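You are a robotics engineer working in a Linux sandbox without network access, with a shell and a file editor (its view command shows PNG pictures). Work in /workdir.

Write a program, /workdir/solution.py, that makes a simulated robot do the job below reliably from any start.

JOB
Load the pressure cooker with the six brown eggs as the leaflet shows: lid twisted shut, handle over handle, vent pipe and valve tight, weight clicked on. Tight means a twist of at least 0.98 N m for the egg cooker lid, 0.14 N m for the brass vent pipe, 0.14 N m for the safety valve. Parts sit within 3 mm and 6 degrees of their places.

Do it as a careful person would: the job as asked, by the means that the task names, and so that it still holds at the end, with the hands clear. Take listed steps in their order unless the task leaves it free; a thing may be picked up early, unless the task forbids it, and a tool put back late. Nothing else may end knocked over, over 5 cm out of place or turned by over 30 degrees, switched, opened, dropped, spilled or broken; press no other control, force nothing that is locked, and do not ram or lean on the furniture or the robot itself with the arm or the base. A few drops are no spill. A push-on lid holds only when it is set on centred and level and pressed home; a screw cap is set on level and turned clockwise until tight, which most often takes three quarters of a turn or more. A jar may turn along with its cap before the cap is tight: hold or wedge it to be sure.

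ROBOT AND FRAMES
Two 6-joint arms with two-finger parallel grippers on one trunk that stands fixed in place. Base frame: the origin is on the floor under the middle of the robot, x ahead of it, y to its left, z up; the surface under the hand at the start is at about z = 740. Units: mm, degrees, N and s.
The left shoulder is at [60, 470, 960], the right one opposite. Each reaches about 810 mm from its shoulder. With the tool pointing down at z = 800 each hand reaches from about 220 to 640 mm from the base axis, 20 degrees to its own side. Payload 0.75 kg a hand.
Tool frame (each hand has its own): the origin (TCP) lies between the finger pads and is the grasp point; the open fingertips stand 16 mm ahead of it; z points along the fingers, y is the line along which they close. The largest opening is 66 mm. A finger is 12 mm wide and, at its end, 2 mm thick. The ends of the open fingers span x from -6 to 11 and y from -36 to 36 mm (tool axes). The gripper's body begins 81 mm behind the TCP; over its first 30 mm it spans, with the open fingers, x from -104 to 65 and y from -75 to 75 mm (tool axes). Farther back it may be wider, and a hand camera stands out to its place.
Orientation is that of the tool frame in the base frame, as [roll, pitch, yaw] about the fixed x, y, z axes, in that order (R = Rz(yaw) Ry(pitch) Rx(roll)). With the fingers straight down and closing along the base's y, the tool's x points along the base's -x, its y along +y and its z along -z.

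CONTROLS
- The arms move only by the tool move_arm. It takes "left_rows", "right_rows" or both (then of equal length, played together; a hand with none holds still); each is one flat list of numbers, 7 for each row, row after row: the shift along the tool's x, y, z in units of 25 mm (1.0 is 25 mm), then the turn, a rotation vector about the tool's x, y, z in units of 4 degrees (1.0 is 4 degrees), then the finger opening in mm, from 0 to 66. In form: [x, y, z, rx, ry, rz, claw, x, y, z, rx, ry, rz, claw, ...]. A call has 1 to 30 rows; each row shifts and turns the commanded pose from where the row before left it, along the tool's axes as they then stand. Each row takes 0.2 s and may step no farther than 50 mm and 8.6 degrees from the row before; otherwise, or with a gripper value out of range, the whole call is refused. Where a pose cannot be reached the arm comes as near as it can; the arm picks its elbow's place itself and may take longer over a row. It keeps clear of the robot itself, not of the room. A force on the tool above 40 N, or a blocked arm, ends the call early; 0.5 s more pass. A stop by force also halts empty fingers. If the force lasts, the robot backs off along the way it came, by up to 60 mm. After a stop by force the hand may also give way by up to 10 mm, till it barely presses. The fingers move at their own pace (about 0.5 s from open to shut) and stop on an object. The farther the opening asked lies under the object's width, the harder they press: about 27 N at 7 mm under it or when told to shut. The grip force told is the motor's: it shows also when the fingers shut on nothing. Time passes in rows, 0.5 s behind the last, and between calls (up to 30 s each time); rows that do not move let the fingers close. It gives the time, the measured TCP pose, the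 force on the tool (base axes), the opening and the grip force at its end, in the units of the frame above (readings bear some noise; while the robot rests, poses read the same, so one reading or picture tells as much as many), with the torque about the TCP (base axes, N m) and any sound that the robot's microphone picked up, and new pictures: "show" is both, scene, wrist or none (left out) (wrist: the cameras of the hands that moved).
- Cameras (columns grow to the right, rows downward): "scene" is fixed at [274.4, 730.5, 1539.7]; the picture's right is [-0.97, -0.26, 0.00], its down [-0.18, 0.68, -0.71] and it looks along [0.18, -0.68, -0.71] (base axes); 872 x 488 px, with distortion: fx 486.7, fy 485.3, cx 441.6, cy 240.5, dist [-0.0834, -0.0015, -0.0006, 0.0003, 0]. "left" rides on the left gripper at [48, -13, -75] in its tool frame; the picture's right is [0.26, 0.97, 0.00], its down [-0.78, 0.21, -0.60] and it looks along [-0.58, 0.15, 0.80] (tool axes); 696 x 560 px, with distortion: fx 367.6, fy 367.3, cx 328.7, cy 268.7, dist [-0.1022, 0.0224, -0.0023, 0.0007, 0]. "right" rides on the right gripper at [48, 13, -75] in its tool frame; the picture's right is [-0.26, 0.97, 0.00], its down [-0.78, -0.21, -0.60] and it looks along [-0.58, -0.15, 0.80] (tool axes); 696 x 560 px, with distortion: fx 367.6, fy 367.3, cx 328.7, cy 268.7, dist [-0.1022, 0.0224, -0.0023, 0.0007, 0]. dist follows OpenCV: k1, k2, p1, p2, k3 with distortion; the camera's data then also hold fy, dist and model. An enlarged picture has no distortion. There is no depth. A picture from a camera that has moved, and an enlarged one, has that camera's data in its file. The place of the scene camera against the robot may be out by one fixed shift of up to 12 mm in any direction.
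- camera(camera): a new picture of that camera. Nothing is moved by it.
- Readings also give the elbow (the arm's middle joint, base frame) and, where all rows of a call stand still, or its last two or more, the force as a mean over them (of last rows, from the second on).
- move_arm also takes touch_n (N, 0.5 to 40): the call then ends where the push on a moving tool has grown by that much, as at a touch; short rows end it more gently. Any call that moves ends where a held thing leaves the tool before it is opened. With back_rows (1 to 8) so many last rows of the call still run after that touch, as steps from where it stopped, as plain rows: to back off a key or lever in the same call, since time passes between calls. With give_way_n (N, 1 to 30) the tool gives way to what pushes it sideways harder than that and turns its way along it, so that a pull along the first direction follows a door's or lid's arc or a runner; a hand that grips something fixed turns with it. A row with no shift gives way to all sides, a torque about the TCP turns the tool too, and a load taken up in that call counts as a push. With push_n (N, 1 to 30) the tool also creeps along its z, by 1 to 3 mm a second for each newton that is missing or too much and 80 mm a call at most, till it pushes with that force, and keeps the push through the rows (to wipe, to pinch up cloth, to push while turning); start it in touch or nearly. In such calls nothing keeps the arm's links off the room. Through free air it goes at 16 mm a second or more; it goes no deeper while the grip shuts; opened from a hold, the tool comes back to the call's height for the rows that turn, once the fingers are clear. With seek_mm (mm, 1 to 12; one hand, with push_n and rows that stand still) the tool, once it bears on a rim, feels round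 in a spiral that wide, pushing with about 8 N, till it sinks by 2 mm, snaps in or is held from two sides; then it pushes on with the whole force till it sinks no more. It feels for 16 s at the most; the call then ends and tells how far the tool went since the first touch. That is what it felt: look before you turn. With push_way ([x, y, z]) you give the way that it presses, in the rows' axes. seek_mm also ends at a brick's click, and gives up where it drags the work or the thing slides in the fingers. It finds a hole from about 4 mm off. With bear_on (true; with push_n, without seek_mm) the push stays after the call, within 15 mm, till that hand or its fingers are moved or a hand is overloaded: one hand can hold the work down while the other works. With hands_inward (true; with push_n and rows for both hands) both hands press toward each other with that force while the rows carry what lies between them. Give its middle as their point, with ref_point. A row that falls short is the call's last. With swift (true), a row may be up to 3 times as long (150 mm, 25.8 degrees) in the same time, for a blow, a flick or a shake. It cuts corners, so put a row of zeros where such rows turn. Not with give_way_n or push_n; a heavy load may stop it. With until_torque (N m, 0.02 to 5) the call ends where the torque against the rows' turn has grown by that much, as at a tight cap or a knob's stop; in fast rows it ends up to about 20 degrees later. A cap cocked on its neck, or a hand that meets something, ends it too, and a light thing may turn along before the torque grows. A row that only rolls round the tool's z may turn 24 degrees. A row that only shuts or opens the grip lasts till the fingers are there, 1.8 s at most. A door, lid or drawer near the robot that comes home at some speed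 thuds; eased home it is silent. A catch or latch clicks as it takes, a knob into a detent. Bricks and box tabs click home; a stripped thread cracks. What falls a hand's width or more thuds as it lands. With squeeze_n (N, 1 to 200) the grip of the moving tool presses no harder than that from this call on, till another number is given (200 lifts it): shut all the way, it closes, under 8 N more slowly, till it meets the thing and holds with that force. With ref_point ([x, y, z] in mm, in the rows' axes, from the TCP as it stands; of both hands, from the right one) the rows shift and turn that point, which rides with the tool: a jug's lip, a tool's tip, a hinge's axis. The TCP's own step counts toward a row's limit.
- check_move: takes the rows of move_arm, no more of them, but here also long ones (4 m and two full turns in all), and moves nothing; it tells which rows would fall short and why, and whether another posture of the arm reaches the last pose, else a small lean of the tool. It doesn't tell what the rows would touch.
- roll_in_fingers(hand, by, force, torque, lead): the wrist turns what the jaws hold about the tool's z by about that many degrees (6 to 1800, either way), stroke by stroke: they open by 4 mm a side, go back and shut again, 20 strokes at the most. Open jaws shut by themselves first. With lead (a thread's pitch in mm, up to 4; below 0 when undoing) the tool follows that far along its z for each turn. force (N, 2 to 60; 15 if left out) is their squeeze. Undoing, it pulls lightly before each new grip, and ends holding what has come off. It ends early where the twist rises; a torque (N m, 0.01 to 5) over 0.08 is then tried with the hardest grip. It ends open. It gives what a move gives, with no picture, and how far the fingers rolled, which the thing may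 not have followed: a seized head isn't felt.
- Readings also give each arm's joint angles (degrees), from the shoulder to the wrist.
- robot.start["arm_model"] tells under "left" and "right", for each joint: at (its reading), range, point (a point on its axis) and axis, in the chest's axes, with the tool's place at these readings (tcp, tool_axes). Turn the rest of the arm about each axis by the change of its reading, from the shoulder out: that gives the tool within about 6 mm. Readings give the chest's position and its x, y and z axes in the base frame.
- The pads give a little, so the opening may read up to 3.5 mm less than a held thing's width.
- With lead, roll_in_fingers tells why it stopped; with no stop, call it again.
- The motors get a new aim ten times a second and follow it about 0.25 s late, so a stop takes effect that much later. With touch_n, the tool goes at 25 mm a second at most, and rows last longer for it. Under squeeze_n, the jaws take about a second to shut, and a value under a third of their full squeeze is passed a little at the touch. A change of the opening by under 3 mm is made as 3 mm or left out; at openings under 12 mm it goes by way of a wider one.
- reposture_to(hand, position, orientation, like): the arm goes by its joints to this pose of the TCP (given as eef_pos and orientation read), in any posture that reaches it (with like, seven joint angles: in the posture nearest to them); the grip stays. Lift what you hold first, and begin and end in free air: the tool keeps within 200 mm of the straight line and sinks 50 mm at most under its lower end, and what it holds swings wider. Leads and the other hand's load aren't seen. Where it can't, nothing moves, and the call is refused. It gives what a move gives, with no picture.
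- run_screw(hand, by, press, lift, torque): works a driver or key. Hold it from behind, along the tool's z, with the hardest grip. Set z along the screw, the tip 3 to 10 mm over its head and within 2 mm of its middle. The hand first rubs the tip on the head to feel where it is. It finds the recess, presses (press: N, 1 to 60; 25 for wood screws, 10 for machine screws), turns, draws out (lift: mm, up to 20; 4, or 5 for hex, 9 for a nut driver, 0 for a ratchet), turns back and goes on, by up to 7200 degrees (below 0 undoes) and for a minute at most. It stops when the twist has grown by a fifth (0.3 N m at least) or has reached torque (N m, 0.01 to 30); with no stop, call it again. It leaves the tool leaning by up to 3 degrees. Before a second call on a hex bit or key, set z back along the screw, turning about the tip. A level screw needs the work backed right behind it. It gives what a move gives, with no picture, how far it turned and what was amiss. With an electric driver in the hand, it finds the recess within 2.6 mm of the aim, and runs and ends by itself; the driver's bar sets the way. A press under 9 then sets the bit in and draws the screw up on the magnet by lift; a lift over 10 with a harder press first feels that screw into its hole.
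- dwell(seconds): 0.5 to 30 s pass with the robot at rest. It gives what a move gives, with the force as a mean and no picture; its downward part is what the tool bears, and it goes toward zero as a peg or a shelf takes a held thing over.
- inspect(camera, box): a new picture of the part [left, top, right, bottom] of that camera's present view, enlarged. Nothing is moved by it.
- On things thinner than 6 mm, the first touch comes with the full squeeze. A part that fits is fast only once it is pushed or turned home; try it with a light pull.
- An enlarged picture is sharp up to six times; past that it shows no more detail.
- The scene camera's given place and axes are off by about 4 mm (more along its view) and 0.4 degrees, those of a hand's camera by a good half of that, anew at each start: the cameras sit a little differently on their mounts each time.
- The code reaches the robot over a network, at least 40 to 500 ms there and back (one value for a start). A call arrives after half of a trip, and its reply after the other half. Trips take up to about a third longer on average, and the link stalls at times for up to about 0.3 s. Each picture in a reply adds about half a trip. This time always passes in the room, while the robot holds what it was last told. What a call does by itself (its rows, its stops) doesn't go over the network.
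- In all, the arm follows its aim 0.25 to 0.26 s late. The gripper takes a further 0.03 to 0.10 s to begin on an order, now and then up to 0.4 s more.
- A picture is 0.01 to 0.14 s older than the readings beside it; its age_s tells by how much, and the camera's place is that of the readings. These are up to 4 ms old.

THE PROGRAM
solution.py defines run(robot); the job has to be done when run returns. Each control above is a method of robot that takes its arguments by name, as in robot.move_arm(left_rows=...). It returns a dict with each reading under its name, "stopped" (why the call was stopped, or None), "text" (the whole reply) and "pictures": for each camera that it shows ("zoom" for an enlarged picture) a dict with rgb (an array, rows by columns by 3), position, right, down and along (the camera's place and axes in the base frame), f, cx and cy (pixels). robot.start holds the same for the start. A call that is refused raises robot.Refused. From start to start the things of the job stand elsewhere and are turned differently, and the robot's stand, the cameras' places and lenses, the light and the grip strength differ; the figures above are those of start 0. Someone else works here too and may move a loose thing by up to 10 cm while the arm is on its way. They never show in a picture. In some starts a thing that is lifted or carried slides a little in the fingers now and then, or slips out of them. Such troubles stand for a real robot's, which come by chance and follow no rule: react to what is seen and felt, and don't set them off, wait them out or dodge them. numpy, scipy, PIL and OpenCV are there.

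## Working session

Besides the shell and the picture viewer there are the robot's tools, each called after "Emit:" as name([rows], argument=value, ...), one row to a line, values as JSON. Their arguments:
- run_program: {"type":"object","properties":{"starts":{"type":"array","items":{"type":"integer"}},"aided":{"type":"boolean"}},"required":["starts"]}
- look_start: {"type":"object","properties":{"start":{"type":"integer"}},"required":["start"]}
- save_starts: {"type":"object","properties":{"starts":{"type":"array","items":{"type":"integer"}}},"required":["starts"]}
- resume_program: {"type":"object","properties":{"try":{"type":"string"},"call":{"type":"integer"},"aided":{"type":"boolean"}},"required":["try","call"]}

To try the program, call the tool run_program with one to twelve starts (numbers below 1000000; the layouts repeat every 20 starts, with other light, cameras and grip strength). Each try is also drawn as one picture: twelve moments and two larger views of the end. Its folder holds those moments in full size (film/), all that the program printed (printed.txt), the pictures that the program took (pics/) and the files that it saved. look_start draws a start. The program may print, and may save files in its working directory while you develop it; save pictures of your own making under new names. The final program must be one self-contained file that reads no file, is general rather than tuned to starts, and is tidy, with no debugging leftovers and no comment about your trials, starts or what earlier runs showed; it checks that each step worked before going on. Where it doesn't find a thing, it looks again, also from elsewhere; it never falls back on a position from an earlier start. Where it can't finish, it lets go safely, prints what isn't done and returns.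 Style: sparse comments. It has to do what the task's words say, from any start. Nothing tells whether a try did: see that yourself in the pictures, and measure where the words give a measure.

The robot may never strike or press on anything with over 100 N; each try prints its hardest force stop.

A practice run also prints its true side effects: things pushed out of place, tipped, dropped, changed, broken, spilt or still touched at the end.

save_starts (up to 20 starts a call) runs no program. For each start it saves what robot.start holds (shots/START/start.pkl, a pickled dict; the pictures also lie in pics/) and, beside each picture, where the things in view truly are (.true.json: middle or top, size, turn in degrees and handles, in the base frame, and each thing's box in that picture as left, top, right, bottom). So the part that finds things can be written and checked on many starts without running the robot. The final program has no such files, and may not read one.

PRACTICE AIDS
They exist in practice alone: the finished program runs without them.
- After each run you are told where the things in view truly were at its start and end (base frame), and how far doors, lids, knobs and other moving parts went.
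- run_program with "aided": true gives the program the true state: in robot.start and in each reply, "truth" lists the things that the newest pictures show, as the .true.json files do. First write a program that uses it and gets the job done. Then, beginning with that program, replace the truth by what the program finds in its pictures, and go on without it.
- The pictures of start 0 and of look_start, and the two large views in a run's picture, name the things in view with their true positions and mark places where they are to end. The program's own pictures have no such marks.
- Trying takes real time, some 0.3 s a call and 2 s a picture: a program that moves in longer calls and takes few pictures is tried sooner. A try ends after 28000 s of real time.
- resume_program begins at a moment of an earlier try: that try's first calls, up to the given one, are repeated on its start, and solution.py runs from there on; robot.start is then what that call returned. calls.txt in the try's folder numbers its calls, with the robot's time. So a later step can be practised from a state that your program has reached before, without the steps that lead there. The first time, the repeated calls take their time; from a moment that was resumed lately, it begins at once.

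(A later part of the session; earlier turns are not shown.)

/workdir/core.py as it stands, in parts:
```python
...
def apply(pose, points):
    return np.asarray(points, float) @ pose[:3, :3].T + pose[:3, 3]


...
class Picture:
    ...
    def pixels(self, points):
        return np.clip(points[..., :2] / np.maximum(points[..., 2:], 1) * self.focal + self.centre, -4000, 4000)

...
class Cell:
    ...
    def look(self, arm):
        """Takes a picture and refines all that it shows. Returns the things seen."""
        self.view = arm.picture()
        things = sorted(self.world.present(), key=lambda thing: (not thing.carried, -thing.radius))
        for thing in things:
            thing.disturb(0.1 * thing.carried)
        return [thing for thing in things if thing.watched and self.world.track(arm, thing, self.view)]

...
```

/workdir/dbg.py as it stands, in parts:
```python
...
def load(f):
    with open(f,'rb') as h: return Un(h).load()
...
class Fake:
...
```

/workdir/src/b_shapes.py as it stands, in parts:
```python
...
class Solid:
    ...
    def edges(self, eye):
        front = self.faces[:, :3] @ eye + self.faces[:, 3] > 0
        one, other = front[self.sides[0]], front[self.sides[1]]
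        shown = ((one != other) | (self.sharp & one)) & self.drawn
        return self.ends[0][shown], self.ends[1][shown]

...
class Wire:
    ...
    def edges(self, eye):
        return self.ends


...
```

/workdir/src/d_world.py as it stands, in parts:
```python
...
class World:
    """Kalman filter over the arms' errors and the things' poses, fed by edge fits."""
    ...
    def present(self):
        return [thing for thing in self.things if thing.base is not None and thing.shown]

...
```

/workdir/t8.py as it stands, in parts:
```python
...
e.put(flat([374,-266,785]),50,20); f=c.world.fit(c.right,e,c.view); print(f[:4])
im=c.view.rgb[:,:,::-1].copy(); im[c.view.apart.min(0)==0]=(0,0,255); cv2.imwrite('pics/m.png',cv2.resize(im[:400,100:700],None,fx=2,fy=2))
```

```bash
cd /workdir; cat > crop.py <<'EOF'
"""crop.py run look thing [half_mm] ... -> pics/m.png : raw and overlay crops round a thing"""
import sys; from dbg import *
D.robot=Fake(None)
tiles=[]
for spec in sys.argv[2:]:
    n,name,half=spec.split(':'); half=float(half)
    c,side,r=load(f'runs/{sys.argv[1]}/look{int(n):03d}.pkl'); arm=getattr(c,side); arm.robot=Fake(r)
    for t in c.world.things: t.watched=getattr(t,'watched',True)
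    D.draw=False; c.look(arm); pic=c.view
    t=getattr(c,name.split('@')[0]); at=np.array(eval(name.split('@')[1]),float) if '@' in name else t.solids[0].middle
    view=inverse(arm.camera); ctr=apply(view@t.pose,at); px=pic.pixels(ctr); h=half*pic.focal/ctr[2]; k=200/h
    M=np.array([[k,0,200-k*px[0]],[0,k,200-k*px[1]]]); im=cv2.warpAffine(pic.rgb[:,:,::-1],M,(400,400),flags=cv2.INTER_CUBIC); ov=im.copy()
    World.SPACING=2.5
    for o in c.world.present():
        pts,_,free,_,_=c.world.edges(arm,o,pic); q=pic.pixels(apply(view@o.pose,pts[free]))@M[:,:2].T+M[:,2]
        for p in q:
            if 0<p[0]<400 and 0<p[1]<400: cv2.circle(ov,tuple(np.rint(p*4).astype(int)),4,(0,255,0),-1,cv2.LINE_AA,2)
    World.SPACING=7
    cv2.putText(im,f'{spec} {200/half:.1f}px/mm',(4,14),0,.45,(255,255,0)); tiles.append(np.vstack([im,ov]))
cv2.imwrite('pics/m.png',np.hstack(tiles))
EOF
python3 crop.py 027_start26 85:lid@0,0,50:35 88:lid@0,0,50:35 81:pipe@0,0,12:28 84:lid@0,0,50:35 >/dev/null
```

```text
(no output)
```

View /workdir/pics/m.png

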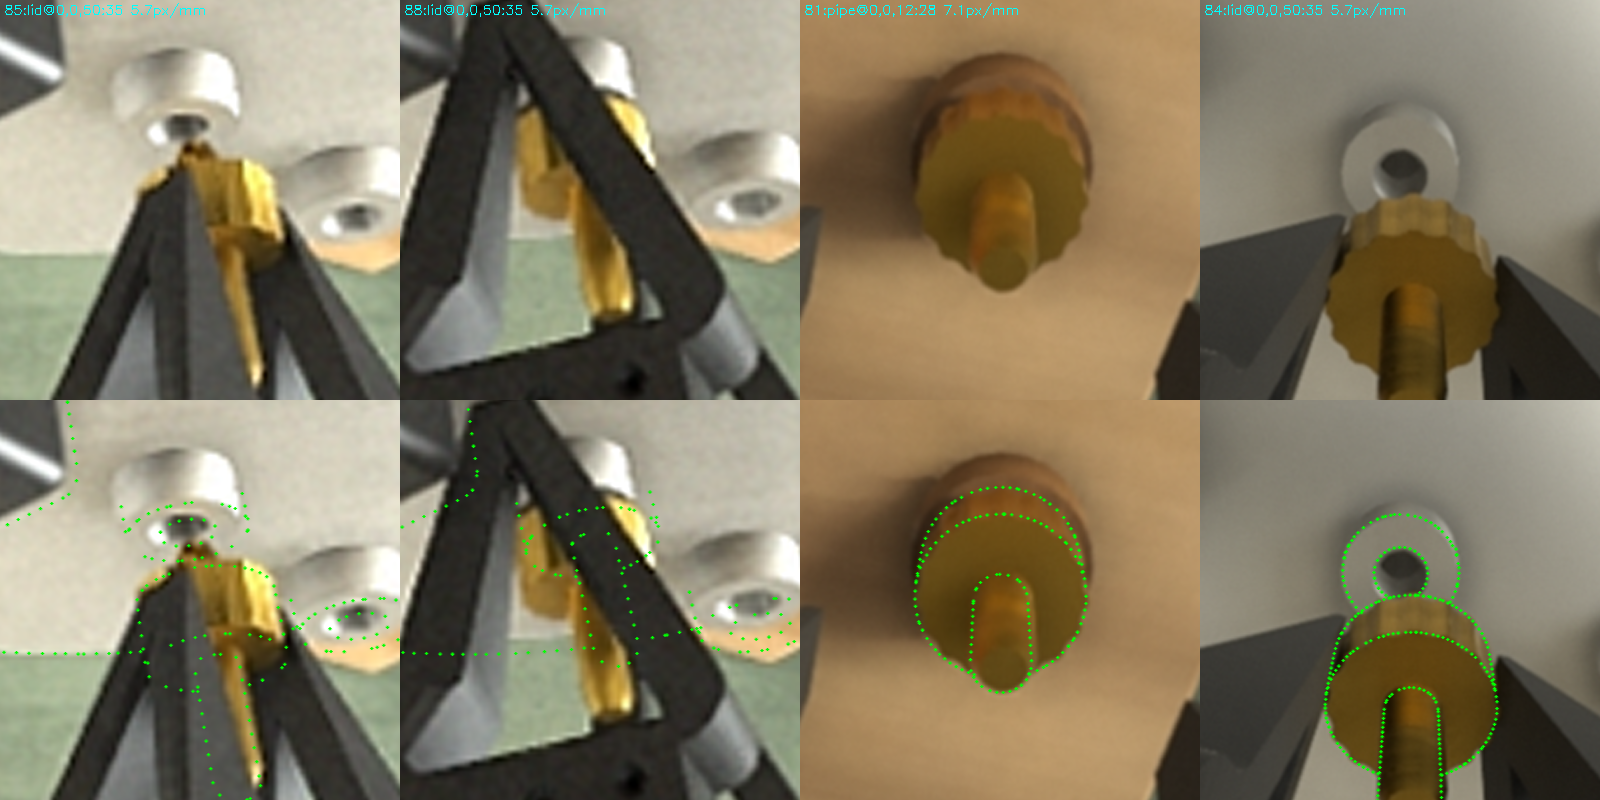

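```bash
cd /workdir && ls && wc -l src/*.py && cat build.py && cat solution.py
```

```text
__pycache__
ba.pkl
ba.py
ba2.pkl
ba2.py
build.py
core.py
crop.py
dbg.py
dev.py
fing.pkl
fing.py
fm.py
geo.py
jl.py
jt.py
mont.py
pics
runs
shots
solution.py
src
start0
t1.py
t10.py
t2.py
t3.py
t4.py
t5.py
t6.py
t7.py
t8.py
t9.py
  105 src/a_base.py
  143 src/b_shapes.py
   79 src/c_picture.py
  276 src/d_world.py
  251 src/e_arm.py
  158 src/f_cell.py
  248 src/g_job.py
    4 src/z_run.py
 1264 total
import glob,sys
open('/workdir/core.py','w').write(''.join(open(f).read() for f in sorted(glob.glob('/workdir/src/*.py'))))
import sys; sys.path.insert(0,'/workdir')
from dbg import *
def job(c):
    for t in c.world.things: t.watched=True
    c.pot.put(flat(c.pot.place,256),1,1); c.lid.put(flat([439.6,69.3,842],259),1,1); c.seal(3); c.look(c.right)
    c.watch(c.right,c.lid.place+40*UP,c.lid.yaw+150,230,960); c.look(c.right)
    a=c.left; hand=c.bring(c.pipe,np.zeros(3)); check('pipeover')
    c.look(c.right)
    for h in (0,-3,-6,-9,-12):
        ok=a.go(hand(h),5,touch=3); c.note(f'h {h}',c.pipe)
        if not ok: break
    c.look(c.right); c.look(a); check('pipein')
    for k in range(3):
        r=D.robot.roll_in_fingers(hand='left',by=360,force=15,torque=0.2,lead=1.0); a.read(r); print(a.place,a.q,a.force,a.moment,a.gap,r['clock']); c.note('rolled',c.pipe)
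    c.look(c.right)
def run(robot): main(robot,job,Job,'/workdir/runs/026_start26/ck_tight.pkl')
```

```bash
cd /workdir && cat src/a_base.py src/b_shapes.py
```

```text
"""Load the pressure cooker: rack, six eggs, lid, vent pipe, safety valve, weight.

The hand cameras fit edge models of the parts. One Kalman filter holds the parts'
poses together with the arms' joint offsets and camera mounts. Units: mm, degrees.
"""
from collections import namedtuple

import cv2
import numpy as np
from scipy.spatial import ConvexHull
from scipy.spatial.transform import Rotation

UP = np.array([0.0, 0.0, 1.0])
BOARD = 752.0


class Trouble(Exception):
    """A step could not be finished."""


class Mishap(Trouble):
    """Something went wrong that another attempt may put right."""


# ---------------------------------------------------------------- geometry

def rot(vector):
    return cv2.Rodrigues(np.radians(np.asarray(vector, float)))[0]


def frame(place=(0, 0, 0), axes=np.eye(3)):
    pose = np.eye(4)
    pose[:3, :3], pose[:3, 3] = axes, place
    return pose


def flat(place, yaw=0.0):
    return frame(place, rot(yaw * UP))


def down(place, yaw, lean=0.0):
    """Tool pointing down with its -x along yaw; lean swings the tip towards yaw."""
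    return frame(place, rot(yaw * UP) @ rot([0, 180 - lean, 0]))


def moved(pose, shift):
    return frame(pose[:3, 3] + shift, pose[:3, :3])


def nudged(pose, twist):
    return frame(pose[:3, 3] + twist[:3], rot(twist[3:]) @ pose[:3, :3])


def turned(pose, centre, vector):
    return frame(centre, rot(vector)) @ moved(pose, -np.asarray(centre))


def between(start, end):
    turn = Rotation.from_matrix(end[:3, :3] @ start[:3, :3].T).as_rotvec(degrees=True)
    return np.r_[end[:3, 3] - start[:3, 3], turn]


def apply(pose, points):
    return np.asarray(points, float) @ pose[:3, :3].T + pose[:3, 3]


def lever(offset):
    """Refers a twist to a point that lies `offset` farther on."""
    matrix = np.eye(6)
    matrix[:3, 3:] = np.radians(np.cross(np.eye(3), offset)).T
    return matrix


def both(axes):
    return np.kron(np.eye(2), axes)


def heading(angle):
    return np.array([np.cos(np.radians(angle)), np.sin(np.radians(angle)), 0.0])


def bearing(vector):
    return np.degrees(np.arctan2(vector[1], vector[0]))


def wrap(angle, period=360):
    return (angle + period / 2) % period - period / 2


def tilt(pose):
    return np.degrees(np.arccos(min(1.0, abs(pose[2, 2]))))


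def span(vector):
    return float(np.hypot(vector[0], vector[1]))


def within_table(place):
    return 260 < place[0] < 740 and abs(place[1]) < 560


inverse = np.linalg.inv
norm = np.linalg.norm


# ---------------------------------------------------------------- shapes

class Solid:
    """Convex piece of a part; `centred` pieces look the same at every yaw."""

    def __init__(self, points, centred=False, drawn=True):
        self.points, self.centred, self.drawn = points, centred, drawn
        hull = ConvexHull(points)
        self.faces = hull.equations
        self.planes = self.faces[np.unique(self.faces.round(3), axis=0, return_index=True)[1]]
        face, corner = np.nonzero(hull.neighbors > np.arange(len(self.faces))[:, None])
        self.sides = face, hull.neighbors[face, corner]
        self.ends = [points[hull.simplices[face, (corner + k) % 3]] for k in (1, 2)]
        self.sharp = (self.faces[face, :3] * self.faces[self.sides[1], :3]).sum(1) < 0.55
        self.middle = (points.min(0) + points.max(0)) / 2
        self.radius = norm(points - self.middle, axis=1).max()

    def edges(self, eye):
        front = self.faces[:, :3] @ eye + self.faces[:, 3] > 0
        one, other = front[self.sides[0]], front[self.sides[1]]
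        shown = ((one != other) | (self.sharp & one)) & self.drawn
        return self.ends[0][shown], self.ends[1][shown]

    def hides(self, eye, points):
        rays = points - eye
        near = norm(np.cross(rays, self.middle - eye), axis=1) < self.radius * norm(rays, axis=1)
        rate = rays[near] @ self.planes[:, :3].T + 1e-12
        cross = -(self.planes[:, :3] @ eye + self.planes[:, 3] + 0.25) / rate
        near[near] = (np.where(rate < 0, cross, 0).max(1, initial=0)
                      < np.where(rate > 0, cross, 1).min(1, initial=1))
        return near

    def distance(self, points):
        return (points @ self.planes[:, :3].T + self.planes[:, 3]).max(1)


class Vessel(Solid):
    """A piece of the pot, whose inside shows through the mouth."""

    def hides(self, eye, points):
        mouth = points + (eye - points) * ((POT_TOP + 0.1 - points[:, 2]) / (eye[2] - points[:, 2]))[:, None]
        inside = np.maximum(norm(mouth[:, :2], axis=1), norm(points[:, :2], axis=1)) < POT_MOUTH + 0.1
        return super().hides(eye, points) & ~(inside & (eye[2] > POT_TOP))

    def distance(self, points):
        return np.maximum(super().distance(points), POT_MOUTH - norm(points[:, :2], axis=1))


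class Wire:
    """An edge that hides nothing, such as the lip of a hole."""

    def __init__(self, points, centred=False, closed=True):
        self.centred = centred
        self.ends = (points, np.roll(points, -1, 0)) if closed else (points[:-1], points[1:])

    def edges(self, eye):
        return self.ends


def lathe(profile, sides=40, at=(0, 0, 0)):
    ring = np.array([heading(a) for a in np.arange(sides) * 360 / sides])
    return np.vstack([r * ring + z * UP + at for r, z in profile])


def bar(x0, x1, half_width, z0, z1, fillet=3.5):
    middle = np.array([x0 + x1, 0, z0 + z1]) / 2
    half = np.array([(x1 - x0) / 2, half_width, (z1 - z0) / 2]) - fillet
    octant = np.array([heading(a) * np.cos(b) + UP * np.sin(b)
                       for a in (0, 30, 60, 90) for b in np.radians([0, 30, 60])] + [UP])
    return np.vstack([middle + np.array([x, y, z]) * (half + fillet * octant)
                      for x in (1, -1) for y in (1, -1) for z in (1, -1)])


POT_TOP, POT_MOUTH = 100.0, 93.0
PLATE, HOLE_RING, KNOB_TOP = 18.0, 58.0, 90.0
LID_SEAT, BOSS_TOP, VALVE_BOSS, STUD = 90.0, 37.0, np.array([-58.5, 0, 0]), 8.0
EGG_RISE = np.linspace(-1.45, 1.45, 21)

# Origins lie on each part's axis: at the foot, but at the egg's middle and under
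# the collars of pipe and valve. Handles point along x.
POT = [Vessel(lathe([(101.7, POT_TOP), (101.7, 97)], 96), True),
       Wire(lathe([(POT_MOUTH, POT_TOP + 0.3)], 96), True),
       Vessel(lathe([(94.5, 98), (94.5, 5), (93, 1.5), (90, 0)], 96), True),
       Solid(bar(95, 225, 14, 67, 83)), Solid(bar(-128.5, -93, 29.5, 77, 87))]
RACK = [Solid(lathe([(88, PLATE), (88, PLATE - 2)], 96), True),
        Solid(lathe([(8.7, KNOB_TOP), (10.2, 89.3), (10.8, 87.7), (10.8, 73)]), True),
        Solid(lathe([(4, PLATE), (4, 73)], 12), True, drawn=False),
        *[Wire(lathe([(16.7, PLATE + 0.1)], at=HOLE_RING * heading(a))) for a in range(0, 360, 60)]]
LID = [Solid(lathe([(108, 0), (108, 11.4), (90, 19.5), (60, 27), (30, 30)], 96), True),
       Solid(lathe([(11, 28), (11, BOSS_TOP)]), True), Wire(lathe([(5.1, BOSS_TOP + 0.1)]), True),
       Solid(lathe([(12, 24), (12, BOSS_TOP)], at=VALVE_BOSS)),
       Wire(lathe([(5.9, BOSS_TOP + 0.1)], at=VALVE_BOSS)),
       Solid(bar(49, 129, 13.3, 30, 53)), Solid(bar(108, 225, 14, 14, 36))]
EGG = [Solid(lathe(zip(21.5 * np.cos(EGG_RISE) * (1 - 0.07 * np.sin(EGG_RISE)), 28 * np.sin(EGG_RISE)), 32), True)]
PIPE = [Solid(lathe([(12, 0), (12, 12)]), True), Solid(lathe([(3.8, 12), (3.8, 32.5), (2.5, 34)], 24), True)]
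VALVE = [Solid(lathe([(13.8, 0), (13.8, 14)], 6)), Solid(lathe([(4, 14), (4, 16)], 24), True)]
WEIGHT = [Solid(lathe([(13.8, 0), (13.8, 28), (12.5, 33), (9, 36)]), True)]

# One finger, with y counted outwards from the opening: its outline as the hand's
# camera sees it, and the pieces that block the view.
FINGER_EDGES = np.array([[(13.3, 13.1, -8.9), (8.2, 2.5, 16.2)], [(6.9, 0.2, 17.5), (-0.8, 0, 17.1)],
                         [(-2.6, 0.25, 14.6), (-19.2, 4.75, -32.5)]])
FINGER_BULK = [np.array([(7.9, 0, 17.6), (7.9, 1.9, 17.6), (-1.7, 0, 17.1), (-32, 8, -68), (-30, 80, -68),
                         (19, 6, -45), (14.5, 16, -15)]),
               np.array([(x, y, z) for x, z in ((14, -22), (18, -28), (19, -40), (-20, -55), (0, -22))
                         for y in (7, 42)], float)]


def on_finger(points, side, gap):
    return (points + [0, gap / 2, 0]) * [1, side, 1]


def hand_points(gap):
    """Points that outline the gripper, for keeping it clear of things."""
    finger = np.array([(x, y, 17.6 - back) for back in range(0, 96, 6)
                       for x in np.linspace(max(-1.7 - 0.35 * back, -27), min(7.9 + 0.24 * back, 24), 3)
                       for y in (0.1 * back, min(2 + 0.42 * back, 7 + 0.3 * back, 30))])
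    rail = [(x, y, -81) for x in (-25, 25) for y in range(-75, 76, 25)]
    cameras = [(x, y, -78) for x in (-104, -78, -52, 45, 65) for y in (-28, 0, 28)]
    return np.vstack([on_finger(finger, 1, gap), on_finger(finger, -1, gap), rail, cameras])


def outline(shape, eye, spacing):
    """The edges seen from `eye`: points, tangents, which of them are centred, and the angle between them."""
    ends = [piece.edges(eye) for piece in shape]
    owner = np.concatenate([np.full(len(a), k) for k, (a, _) in enumerate(ends)])
    start, end = (np.vstack(e) for e in zip(*ends))
    along, rays = end - start, (start + end) / 2 - eye
    lengths = norm(np.cross(along, rays), axis=1) / (rays ** 2).sum(1) + 1e-12
    total = np.r_[0, np.cumsum(lengths)]
    spacing = min(spacing, total[-1] / 70)
    marks = np.arange(0, total[-1], spacing)
    edge = np.minimum(np.searchsorted(total, marks, 'right') - 1, len(lengths) - 1)
    points = start[edge] + along[edge] * ((marks - total[edge]) / lengths[edge])[:, None]
    shown = np.ones(len(points), bool)
    for k, piece in enumerate(shape):
        if isinstance(piece, Solid):
            shown &= ~piece.hides(eye, points) | (owner[edge] == k)
    edge = edge[shown]
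    centred = np.array([piece.centred for piece in shape])[owner[edge]]
    return points[shown], along[edge] / norm(along[edge], axis=1)[:, None], centred, spacing
```

```bash
cd /workdir && cat src/c_picture.py src/d_world.py
```

```text
# ---------------------------------------------------------------- pictures

class Picture:
    """An undistorted hand-camera picture with its edges. Points are in camera axes."""

    PAD, BINS = 50, 12

    def __init__(self, data):
        height, width = data['rgb'].shape[:2]
        lens = np.array([[data['f'], 0, data['cx']], [0, data.get('fy', data['f']), data['cy']], [0, 0, 1]])
        self.focal, self.centre = data['f'], lens[:2, 2] + self.PAD
        self.size = np.array([width, height]) + 2 * self.PAD
        ideal = np.array([[self.focal, 0, self.centre[0]], [0, self.focal, self.centre[1]], [0, 0, 1]])
        u, v = cv2.initUndistortRectifyMap(lens, np.array(data.get('dist', np.zeros(5)), float), None,
                                           ideal, tuple(self.size), cv2.CV_32FC1)
        self.rgb = cv2.remap(np.ascontiguousarray(data['rgb'], np.uint8), u, v, cv2.INTER_CUBIC,
                             borderMode=cv2.BORDER_REPLICATE)
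        self.open = (u > 3) & (v > 3) & (u < width - 4) & (v < height - 4)
        self.open[[0, -1]] = self.open[:, [0, -1]] = False

        smooth = cv2.GaussianBlur(self.rgb.astype(np.float32), (0, 0), 0.8)
        self.tone = 100 * np.log(smooth + 0.3 * smooth[self.open].mean())
        soft = cv2.GaussianBlur(self.tone, (0, 0), 0.7)
        dx, dy = cv2.Sobel(soft, -1, 1, 0) / 8, cv2.Sobel(soft, -1, 0, 1) / 8
        xx, yy, xy = (dx * dx).sum(2), (dy * dy).sum(2), (dx * dy).sum(2)
        strength = np.sqrt((xx + yy + np.hypot(xx - yy, 2 * xy)) / 2)
        angle = np.arctan2(2 * xy, xx - yy) / 2
        self.faint = max(1.3, 2.2 * np.percentile(strength[self.open], 35))
        slopes = [(40 * strength * part(angle)).astype(np.int16) for part in (np.cos, np.sin)]
        edges = cv2.Canny(*slopes, 40 * self.faint, 70 * self.faint, L2gradient=True) > 0
        self.apart = np.array([
            cv2.distanceTransform(np.uint8(~edges | (np.abs(wrap(np.degrees(angle) - k * 180 / self.BINS, 180)) > 17)),
                                  cv2.DIST_L2, 3) for k in range(self.BINS)])

    def block(self, points):
        blocked = cv2.fillConvexPoly(np.zeros(self.open.shape, np.uint8),
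                                     cv2.convexHull(self.pixels(points).astype(np.int32)), 1)
        self.open &= cv2.dilate(blocked, np.ones((9, 9), np.uint8)) == 0

    def pixels(self, points):
        return np.clip(points[..., :2] / np.maximum(points[..., 2:], 1) * self.focal + self.centre, -4000, 4000)

    def cells(self, pixels):
        column, row = np.moveaxis(np.clip(np.rint(pixels).astype(int), 0, self.size - 1), -1, 0)
        return row, column

    def shows(self, points):
        return self.open[self.cells(self.pixels(points))] & (points[..., 2] > 15)

    def normals(self, points, tangents):
        along = self.pixels(points + 0.1 * tangents) - self.pixels(points)
        return along[:, ::-1] * [1, -1] / (norm(along, axis=1)[:, None] + 1e-9)

    def closeness(self, points, normals, reach):
        """1 on an edge that runs the same way, 0 from `reach` pixels off, nan where unseen."""
        bins = np.rint(np.arctan2(normals[:, 1], normals[:, 0]) / np.pi * self.BINS).astype(int) % self.BINS
        cells = self.cells(self.pixels(points))
        return np.where(self.open[cells], np.maximum(0, 1 - self.apart[(bins, *cells)] / reach), np.nan)

    def offsets(self, points, normals, reach):
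        """Distance along each normal to the likeliest edge, nan where there is none."""
        steps = np.arange(-reach - 1, reach + 1.1, 0.5)
        line = self.pixels(points)[:, None] + normals[:, None] * steps[:, None]
        aside = normals[:, None, ::-1] * [1, -1]
        profile = sum(cv2.remap(self.tone, (line + k * aside).astype(np.float32), None, cv2.INTER_LINEAR)
                      for k in (-1.5, 0, 1.5)) / 3
        slope = norm(profile[:, 2:] - profile[:, :-2], axis=2)
        before, here, after, steps = slope[:, :-2], slope[:, 1:-1], slope[:, 2:], steps[2:-2]
        merit = ((here >= before) & (here > after) & (here > self.faint)) * np.minimum(here, 6 * self.faint)
        merit = merit * np.exp(-(steps / reach) ** 2)
        best = np.arange(len(points)), merit.argmax(1)
        bend = np.minimum(before[best] - 2 * here[best] + after[best], -1e-6)
        return np.where(merit[best] > 0, steps[best[1]] + (before[best] - after[best]) / bend / 4, np.nan)

    def colour(self, points):
        points = points[self.shows(points)]
        return np.median(self.rgb[self.cells(self.pixels(points))], axis=0) if len(points) else None




# ---------------------------------------------------------------- the estimate

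class Fit(namedtuple('Fit', 'share surprise count whole state cover')):
    """Share of the visible edge points that match, share of the thing in view, and the estimate it gives."""

    def merit(self):
        return self.share - self.surprise / 150


class Thing:
    """A part with its estimated pose: in the base frame, or relative to the hand or part that holds it."""

    def __init__(self, world, name, shape, rest=0.0, period=0, looks=None):
        self.world, self.name, self.shape, self.rest = world, name, shape, rest
        self.period, self.looks = period, looks
        self.slot = world.add(np.ones(6))
        self.base, self.holder, self.shown, self.watched = None, None, True, True
        self.solids = [piece for piece in shape if isinstance(piece, Solid)]
        self.radius = self.solids[0].radius if self.solids else 60.0
        world.things.append(self)

    def put(self, pose, shift, turn, rise=0.4, lean=0.2, holder=None):
        self.base, self.holder = inverse(holder.pose) @ pose if holder else pose, holder
        self.world.reset(self.slot, [shift, shift, rise, lean, lean, turn])

    def disturb(self, scale=1.0):
        """Allows for the thing, and what it rests on, having moved a little."""
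        if self.carried:
            self.world.loosen(self.slot, scale * np.array([3, 1, 5, 3, 6, 3]))
        elif self.holder:
            self.world.loosen(self.slot, scale * np.array([1, 1, 1, 0.5, 0.5, 4]))
            self.holder.disturb(scale)
        else:
            self.world.loosen(self.slot, scale * np.array([4, 4, 0, 0, 0, 3]))

    @property
    def carried(self):
        return isinstance(self.holder, Arm)

    @property
    def local(self):
        return nudged(self.base, self.world.state[self.slot])

    @property
    def pose(self):
        return self.holder.pose @ self.local if self.holder else self.local

    @property
    def place(self):
        return self.pose[:3, 3]

    @property
    def yaw(self):
        return bearing(self.pose[:3, 0])

    def linked(self):
        """The pose, and how it depends on the filter's state."""
        link = np.zeros((6, len(self.world.state)))
        link[:, self.slot] = np.eye(6)
        if not self.holder:
            return self.local, link
        hand, hand_link = self.holder.linked()
        pose = hand @ self.local
        return pose, both(hand[:3, :3]) @ link + lever(pose[:3, 3] - hand[:3, 3]) @ hand_link

    def heights(self):
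        heights = apply(self.pose, np.vstack([solid.points for solid in self.solids]))[:, 2]
        return heights.min(), heights.max()

    def distance(self, points):
        points = apply(inverse(self.pose), points)
        return np.min([solid.distance(points) for solid in self.solids], axis=0)


class World:
    """Kalman filter over the arms' errors and the things' poses, fed by edge fits."""

    SPACING = 7

    def __init__(self):
        self.state, self.cover, self.things = np.zeros(0), np.zeros((0, 0)), []
        self.scatter = self.add(np.ones(6))

    def add(self, deviations):
        slot = slice(len(self.state), len(self.state) + 6)
        self.state, self.cover = np.pad(self.state, (0, 6)), np.pad(self.cover, (0, 6))
        self.reset(slot, deviations)
        return slot

    def reset(self, slot, deviations, keep=0.0):
        self.state[slot] *= keep
        self.cover[slot] *= keep
        self.cover[:, slot] *= keep
        self.loosen(slot, np.sqrt(1 - keep ** 2) * np.array(deviations, float))

    def loosen(self, slot, deviations):
        self.cover[slot, slot] += np.diag(np.array(deviations, float) ** 2)

    def present(self):
        return [thing for thing in self.things if thing.base is not None and thing.shown]

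    def relative(self, arm, thing):
        """Pose of the thing in the camera, and how its twist depends on the state."""
        (hand, hand_link), (pose, link), seat = arm.linked(), thing.linked(), arm.camera_seat()
        link = both(hand[:3, :3].T) @ (link - lever(pose[:3, 3] - hand[:3, 3]) @ hand_link)
        in_hand = inverse(hand) @ pose
        link[:, arm.seat] = -lever(in_hand[:3, 3] - seat[:3, 3])
        link = both(seat[:3, :3].T) @ link
        link[:, self.scatter] = np.eye(6)
        return nudged(inverse(seat) @ in_hand, self.state[self.scatter]), link

    def edges(self, arm, thing, picture):
        """The thing's edge points in its own axes: tangents, which of them show, which tell its yaw, weight."""
        eye, pose = arm.camera[:3, 3], thing.pose
        points, tangents, centred, spacing = outline(thing.shape, apply(inverse(pose), eye), self.SPACING / picture.focal)
        shown = np.ones(len(points), bool)
        for other in self.present():
            if other is not thing:
                back = inverse(other.pose)
                there, eye_there = apply(back @ pose, points), apply(back, eye)
                for solid in other.solids:
                    shown &= ~solid.hides(eye_there, there)
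        return points, tangents, shown, ~centred, spacing * picture.focal / self.SPACING

    def fit(self, arm, thing, picture, guess=None):
        """Fits the thing's edges, starting from the pose `guess`. The estimate stays as it is."""
        self.reset(self.scatter, np.zeros(6))
        ray = self.relative(arm, thing)[0][:3, 3]
        self.loosen(self.scatter, [0.15 + norm(ray) / 1500] * 3 + [0.25] * 3)
        self.cover[:3, :3] += np.outer(ray, ray) * (0.002 + 0.3 * norm(ray) / picture.focal / thing.radius) ** 2
        prior, result = self.state.copy(), Fit(0.0, 0.0, 0, 0.0, None, None)
        if guess is not None:
            self.state[thing.slot] = between(thing.base, inverse(thing.holder.pose) @ guess if thing.holder else guess)
        for step, reach in enumerate((6, 4, 3, 2, 2)):
            pose, link = self.relative(arm, thing)
            if step % 2 == 0:
                points, tangents, free, telling, weight = self.edges(arm, thing, picture)
            seen = apply(pose, points)
            shown = free & picture.shows(seen)
            if shown.sum() < 20:
                break
            seen = seen[shown]
            normals = picture.normals(seen, tangents[shown] @ pose[:3, :3].T)
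            offsets = picture.offsets(seen, normals, reach)
            weights = weight * np.nan_to_num(1 / (1 + (offsets / (0.4 + reach / 4)) ** 2) ** 2)
            slope = np.c_[normals, -(normals * seen[:, :2]).sum(1) / seen[:, 2]] * picture.focal / seen[:, 2:]
            slope = np.c_[slope, np.radians(np.cross(seen - pose[:3, 3], slope))]
            information = slope.T * weights @ slope
            pull = slope.T @ (weights * np.nan_to_num(offsets)) + information @ link @ (self.state - prior)
            spread = link @ self.cover @ link.T
            blend = inverse(np.eye(6) + information @ spread)
            gain = self.cover @ link.T @ blend
            self.state = prior + gain @ pull
        else:
            match = (np.abs(offsets) < 1.3) & (picture.closeness(seen, normals, 2.5) > 0)
            self.last = seen, match  # dev
            share, whole = match.sum() / (len(match) + 6), shown.mean()
            if thing.period:
                whole = min(whole, shown[telling].mean())
                share = min(share, (match[telling[shown]].sum() + 8) / (telling[shown].sum() + 8) + 0.1)
            if thing.looks and not thing.looks(picture, pose):
                share = 0.0
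            result = Fit(share, blend @ pull @ spread @ blend @ pull, len(match), whole, self.state,
                         self.cover - gain @ information @ link @ self.cover)
        self.state = prior
        return result

    def guesses(self, arm, thing, picture, around, reach, turn, count):
        """Poses near `around` where the thing's outline lies best on the picture's edges."""
        view = inverse(arm.camera)

        def rate(pose, shifts, turns, any_yaw):
            points, tangents, keep, _ = outline(thing.shape, inverse(view @ pose)[:3, 3], 10 / picture.focal)
            if any_yaw and thing.radius > 50:
                keep |= keep.sum() < 25
                points, tangents = points[keep][::1 + keep.sum() // 120], tangents[keep][::1 + keep.sum() // 120]
            rates = []
            for angle in turns:
                seen_pose = view @ pose @ flat([0, 0, 0], angle)
                seen = apply(seen_pose, points)
                near = picture.closeness(seen + (shifts @ view[:3, :3].T)[:, None],
                                         picture.normals(seen, tangents @ seen_pose[:3, :3].T), 4.5)
                rates.append(np.nansum(near, 1) / (0.8 * np.isfinite(near).sum(1) + 0.2 * len(points) + 3))
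            return np.array(rates)

        def grid(half, step):
            line = np.arange(-(half // step), half // step + 1) * step
            return np.stack([*np.meshgrid(line, line), np.zeros((len(line),) * 2)], -1).reshape(-1, 3)

        found, tile = [], min(reach, 45)
        for block in grid(reach + tile - 1, 2 * tile):
            pose = moved(around, block)
            seen = apply(view, pose[:3, 3])
            if reach > tile and not (within_table(pose[:3, 3]) and span(seen) < 1.4 * seen[2] and norm(seen) < 650):
                continue
            shifts = grid(tile, min(tile, 2.5 * norm(seen) / picture.focal))
            rates = rate(pose, shifts, [0], turn > 4)[0]
            for _ in range(min(count, 6)):
                best = shifts[rates.argmax()]
                found.append((rates.max(), moved(pose, best)))
                rates[norm(shifts - best, axis=1) < 8] = 0
        found = sorted(found, key=lambda item: -item[0])[:2 * count]
        if thing.period and turn > 1:
            turn, fine = min(turn, thing.period / 2), np.arange(-10, 10.1, 1.25)
            fine, shifts = fine[np.abs(fine) <= turn], grid(2, 2)
            for k, (_, pose) in enumerate(found):
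                options = []
                for angle in np.arange(-((turn + 9) // 20), (turn + 9) // 20 + 1) * 20:
                    rates = rate(pose @ flat([0, 0, 0], angle), shifts, fine, False)
                    i, j = np.unravel_index(rates.argmax(), rates.shape)
                    options.append((rates.max(), moved(pose, shifts[j]) @ flat([0, 0, 0], angle + fine[i])))
                found[k] = max(options, key=lambda item: item[0])
        return [pose for merit, pose in sorted(found, key=lambda item: -item[0])[:count] if merit > 0.15]

    def accept(self, fit):
        self.state, self.cover = fit.state, (fit.cover + fit.cover.T) / 2

    def best_fit(self, arm, thing, picture):
        """The best fit within the estimate's present doubt."""
        self.reset(self.scatter, np.zeros(6))
        pose, link = self.relative(arm, thing)
        doubt = np.sqrt(np.diag(link @ self.cover @ link.T))
        shift, turn, starts = doubt[:3].max(), doubt[3:].max(), [None]
        blur = shift * picture.focal / norm(pose[:3, 3])
        if blur > 1.5 or thing.period and turn > 0.7:
            for rise in (-2, -1, 0, 1, 2) if thing.carried and blur > 4 else (0,):
                starts += self.guesses(arm, thing, picture, moved(thing.pose, rise * shift * UP),
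                                       min(45, 3 * shift + 2), 3 * turn, 1 if rise else 2)
        return max((self.fit(arm, thing, picture, start) for start in starts), key=Fit.merit)

    def track(self, arm, thing, picture, least=0.5):
        """Refines a thing that is about where it should be. Returns whether it was seen, None if hidden."""
        pose = inverse(arm.camera) @ thing.pose
        if not (pose[2, 3] > 0 and norm(pose[:3, 3]) < 350 + 3 * thing.radius):
            return None
        points, _, free, _, _ = self.edges(arm, thing, picture)
        if (free & picture.shows(apply(pose, points))).sum() < 24:
            return None
        fit = self.best_fit(arm, thing, picture)
        if fit.merit() < 0.72 and thing.shown:
            cover = self.cover.copy()
            thing.disturb()
            wider, self.cover = self.best_fit(arm, thing, picture), cover
            if wider.count >= 40 and wider.merit() > max(0.62, fit.merit() + 0.12):
                fit = wider
        seen = fit.share >= least and fit.surprise < 30
        self.report('track', arm, thing, picture, fit, seen)  # dev
        if seen:
            self.accept(fit)
        return seen

    def search(self, arm, things, picture, around, reach, least=0.6):
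        """Looks for things of one kind that stand on the board near `around`. Returns those found."""
        things, found = list(things), []
        around = flat([*around[:2], BOARD + things[0].rest])
        for pose in self.guesses(arm, things[0], picture, around, reach, 180, 2 + 3 * len(things)):
            thing = things[len(found)]
            if any(span(other.place - pose[:3, 3]) < 0.75 * (other.radius + thing.radius)
                   for other in self.present() if other not in things[len(found):] and not other.carried):
                continue
            before = thing.base, thing.holder, self.state.copy(), self.cover.copy()
            thing.put(pose, 50, 20)
            fit = self.fit(arm, thing, picture)
            seen = fit.share >= least and fit.surprise < 30 and fit.whole > 0.5
            self.report('search', arm, thing, picture, fit, seen)  # dev
            if seen:
                self.accept(fit)
                found.append(thing)
                if len(found) == len(things):
                    break
            else:
                thing.base, thing.holder, self.state, self.cover = before
        return found
```

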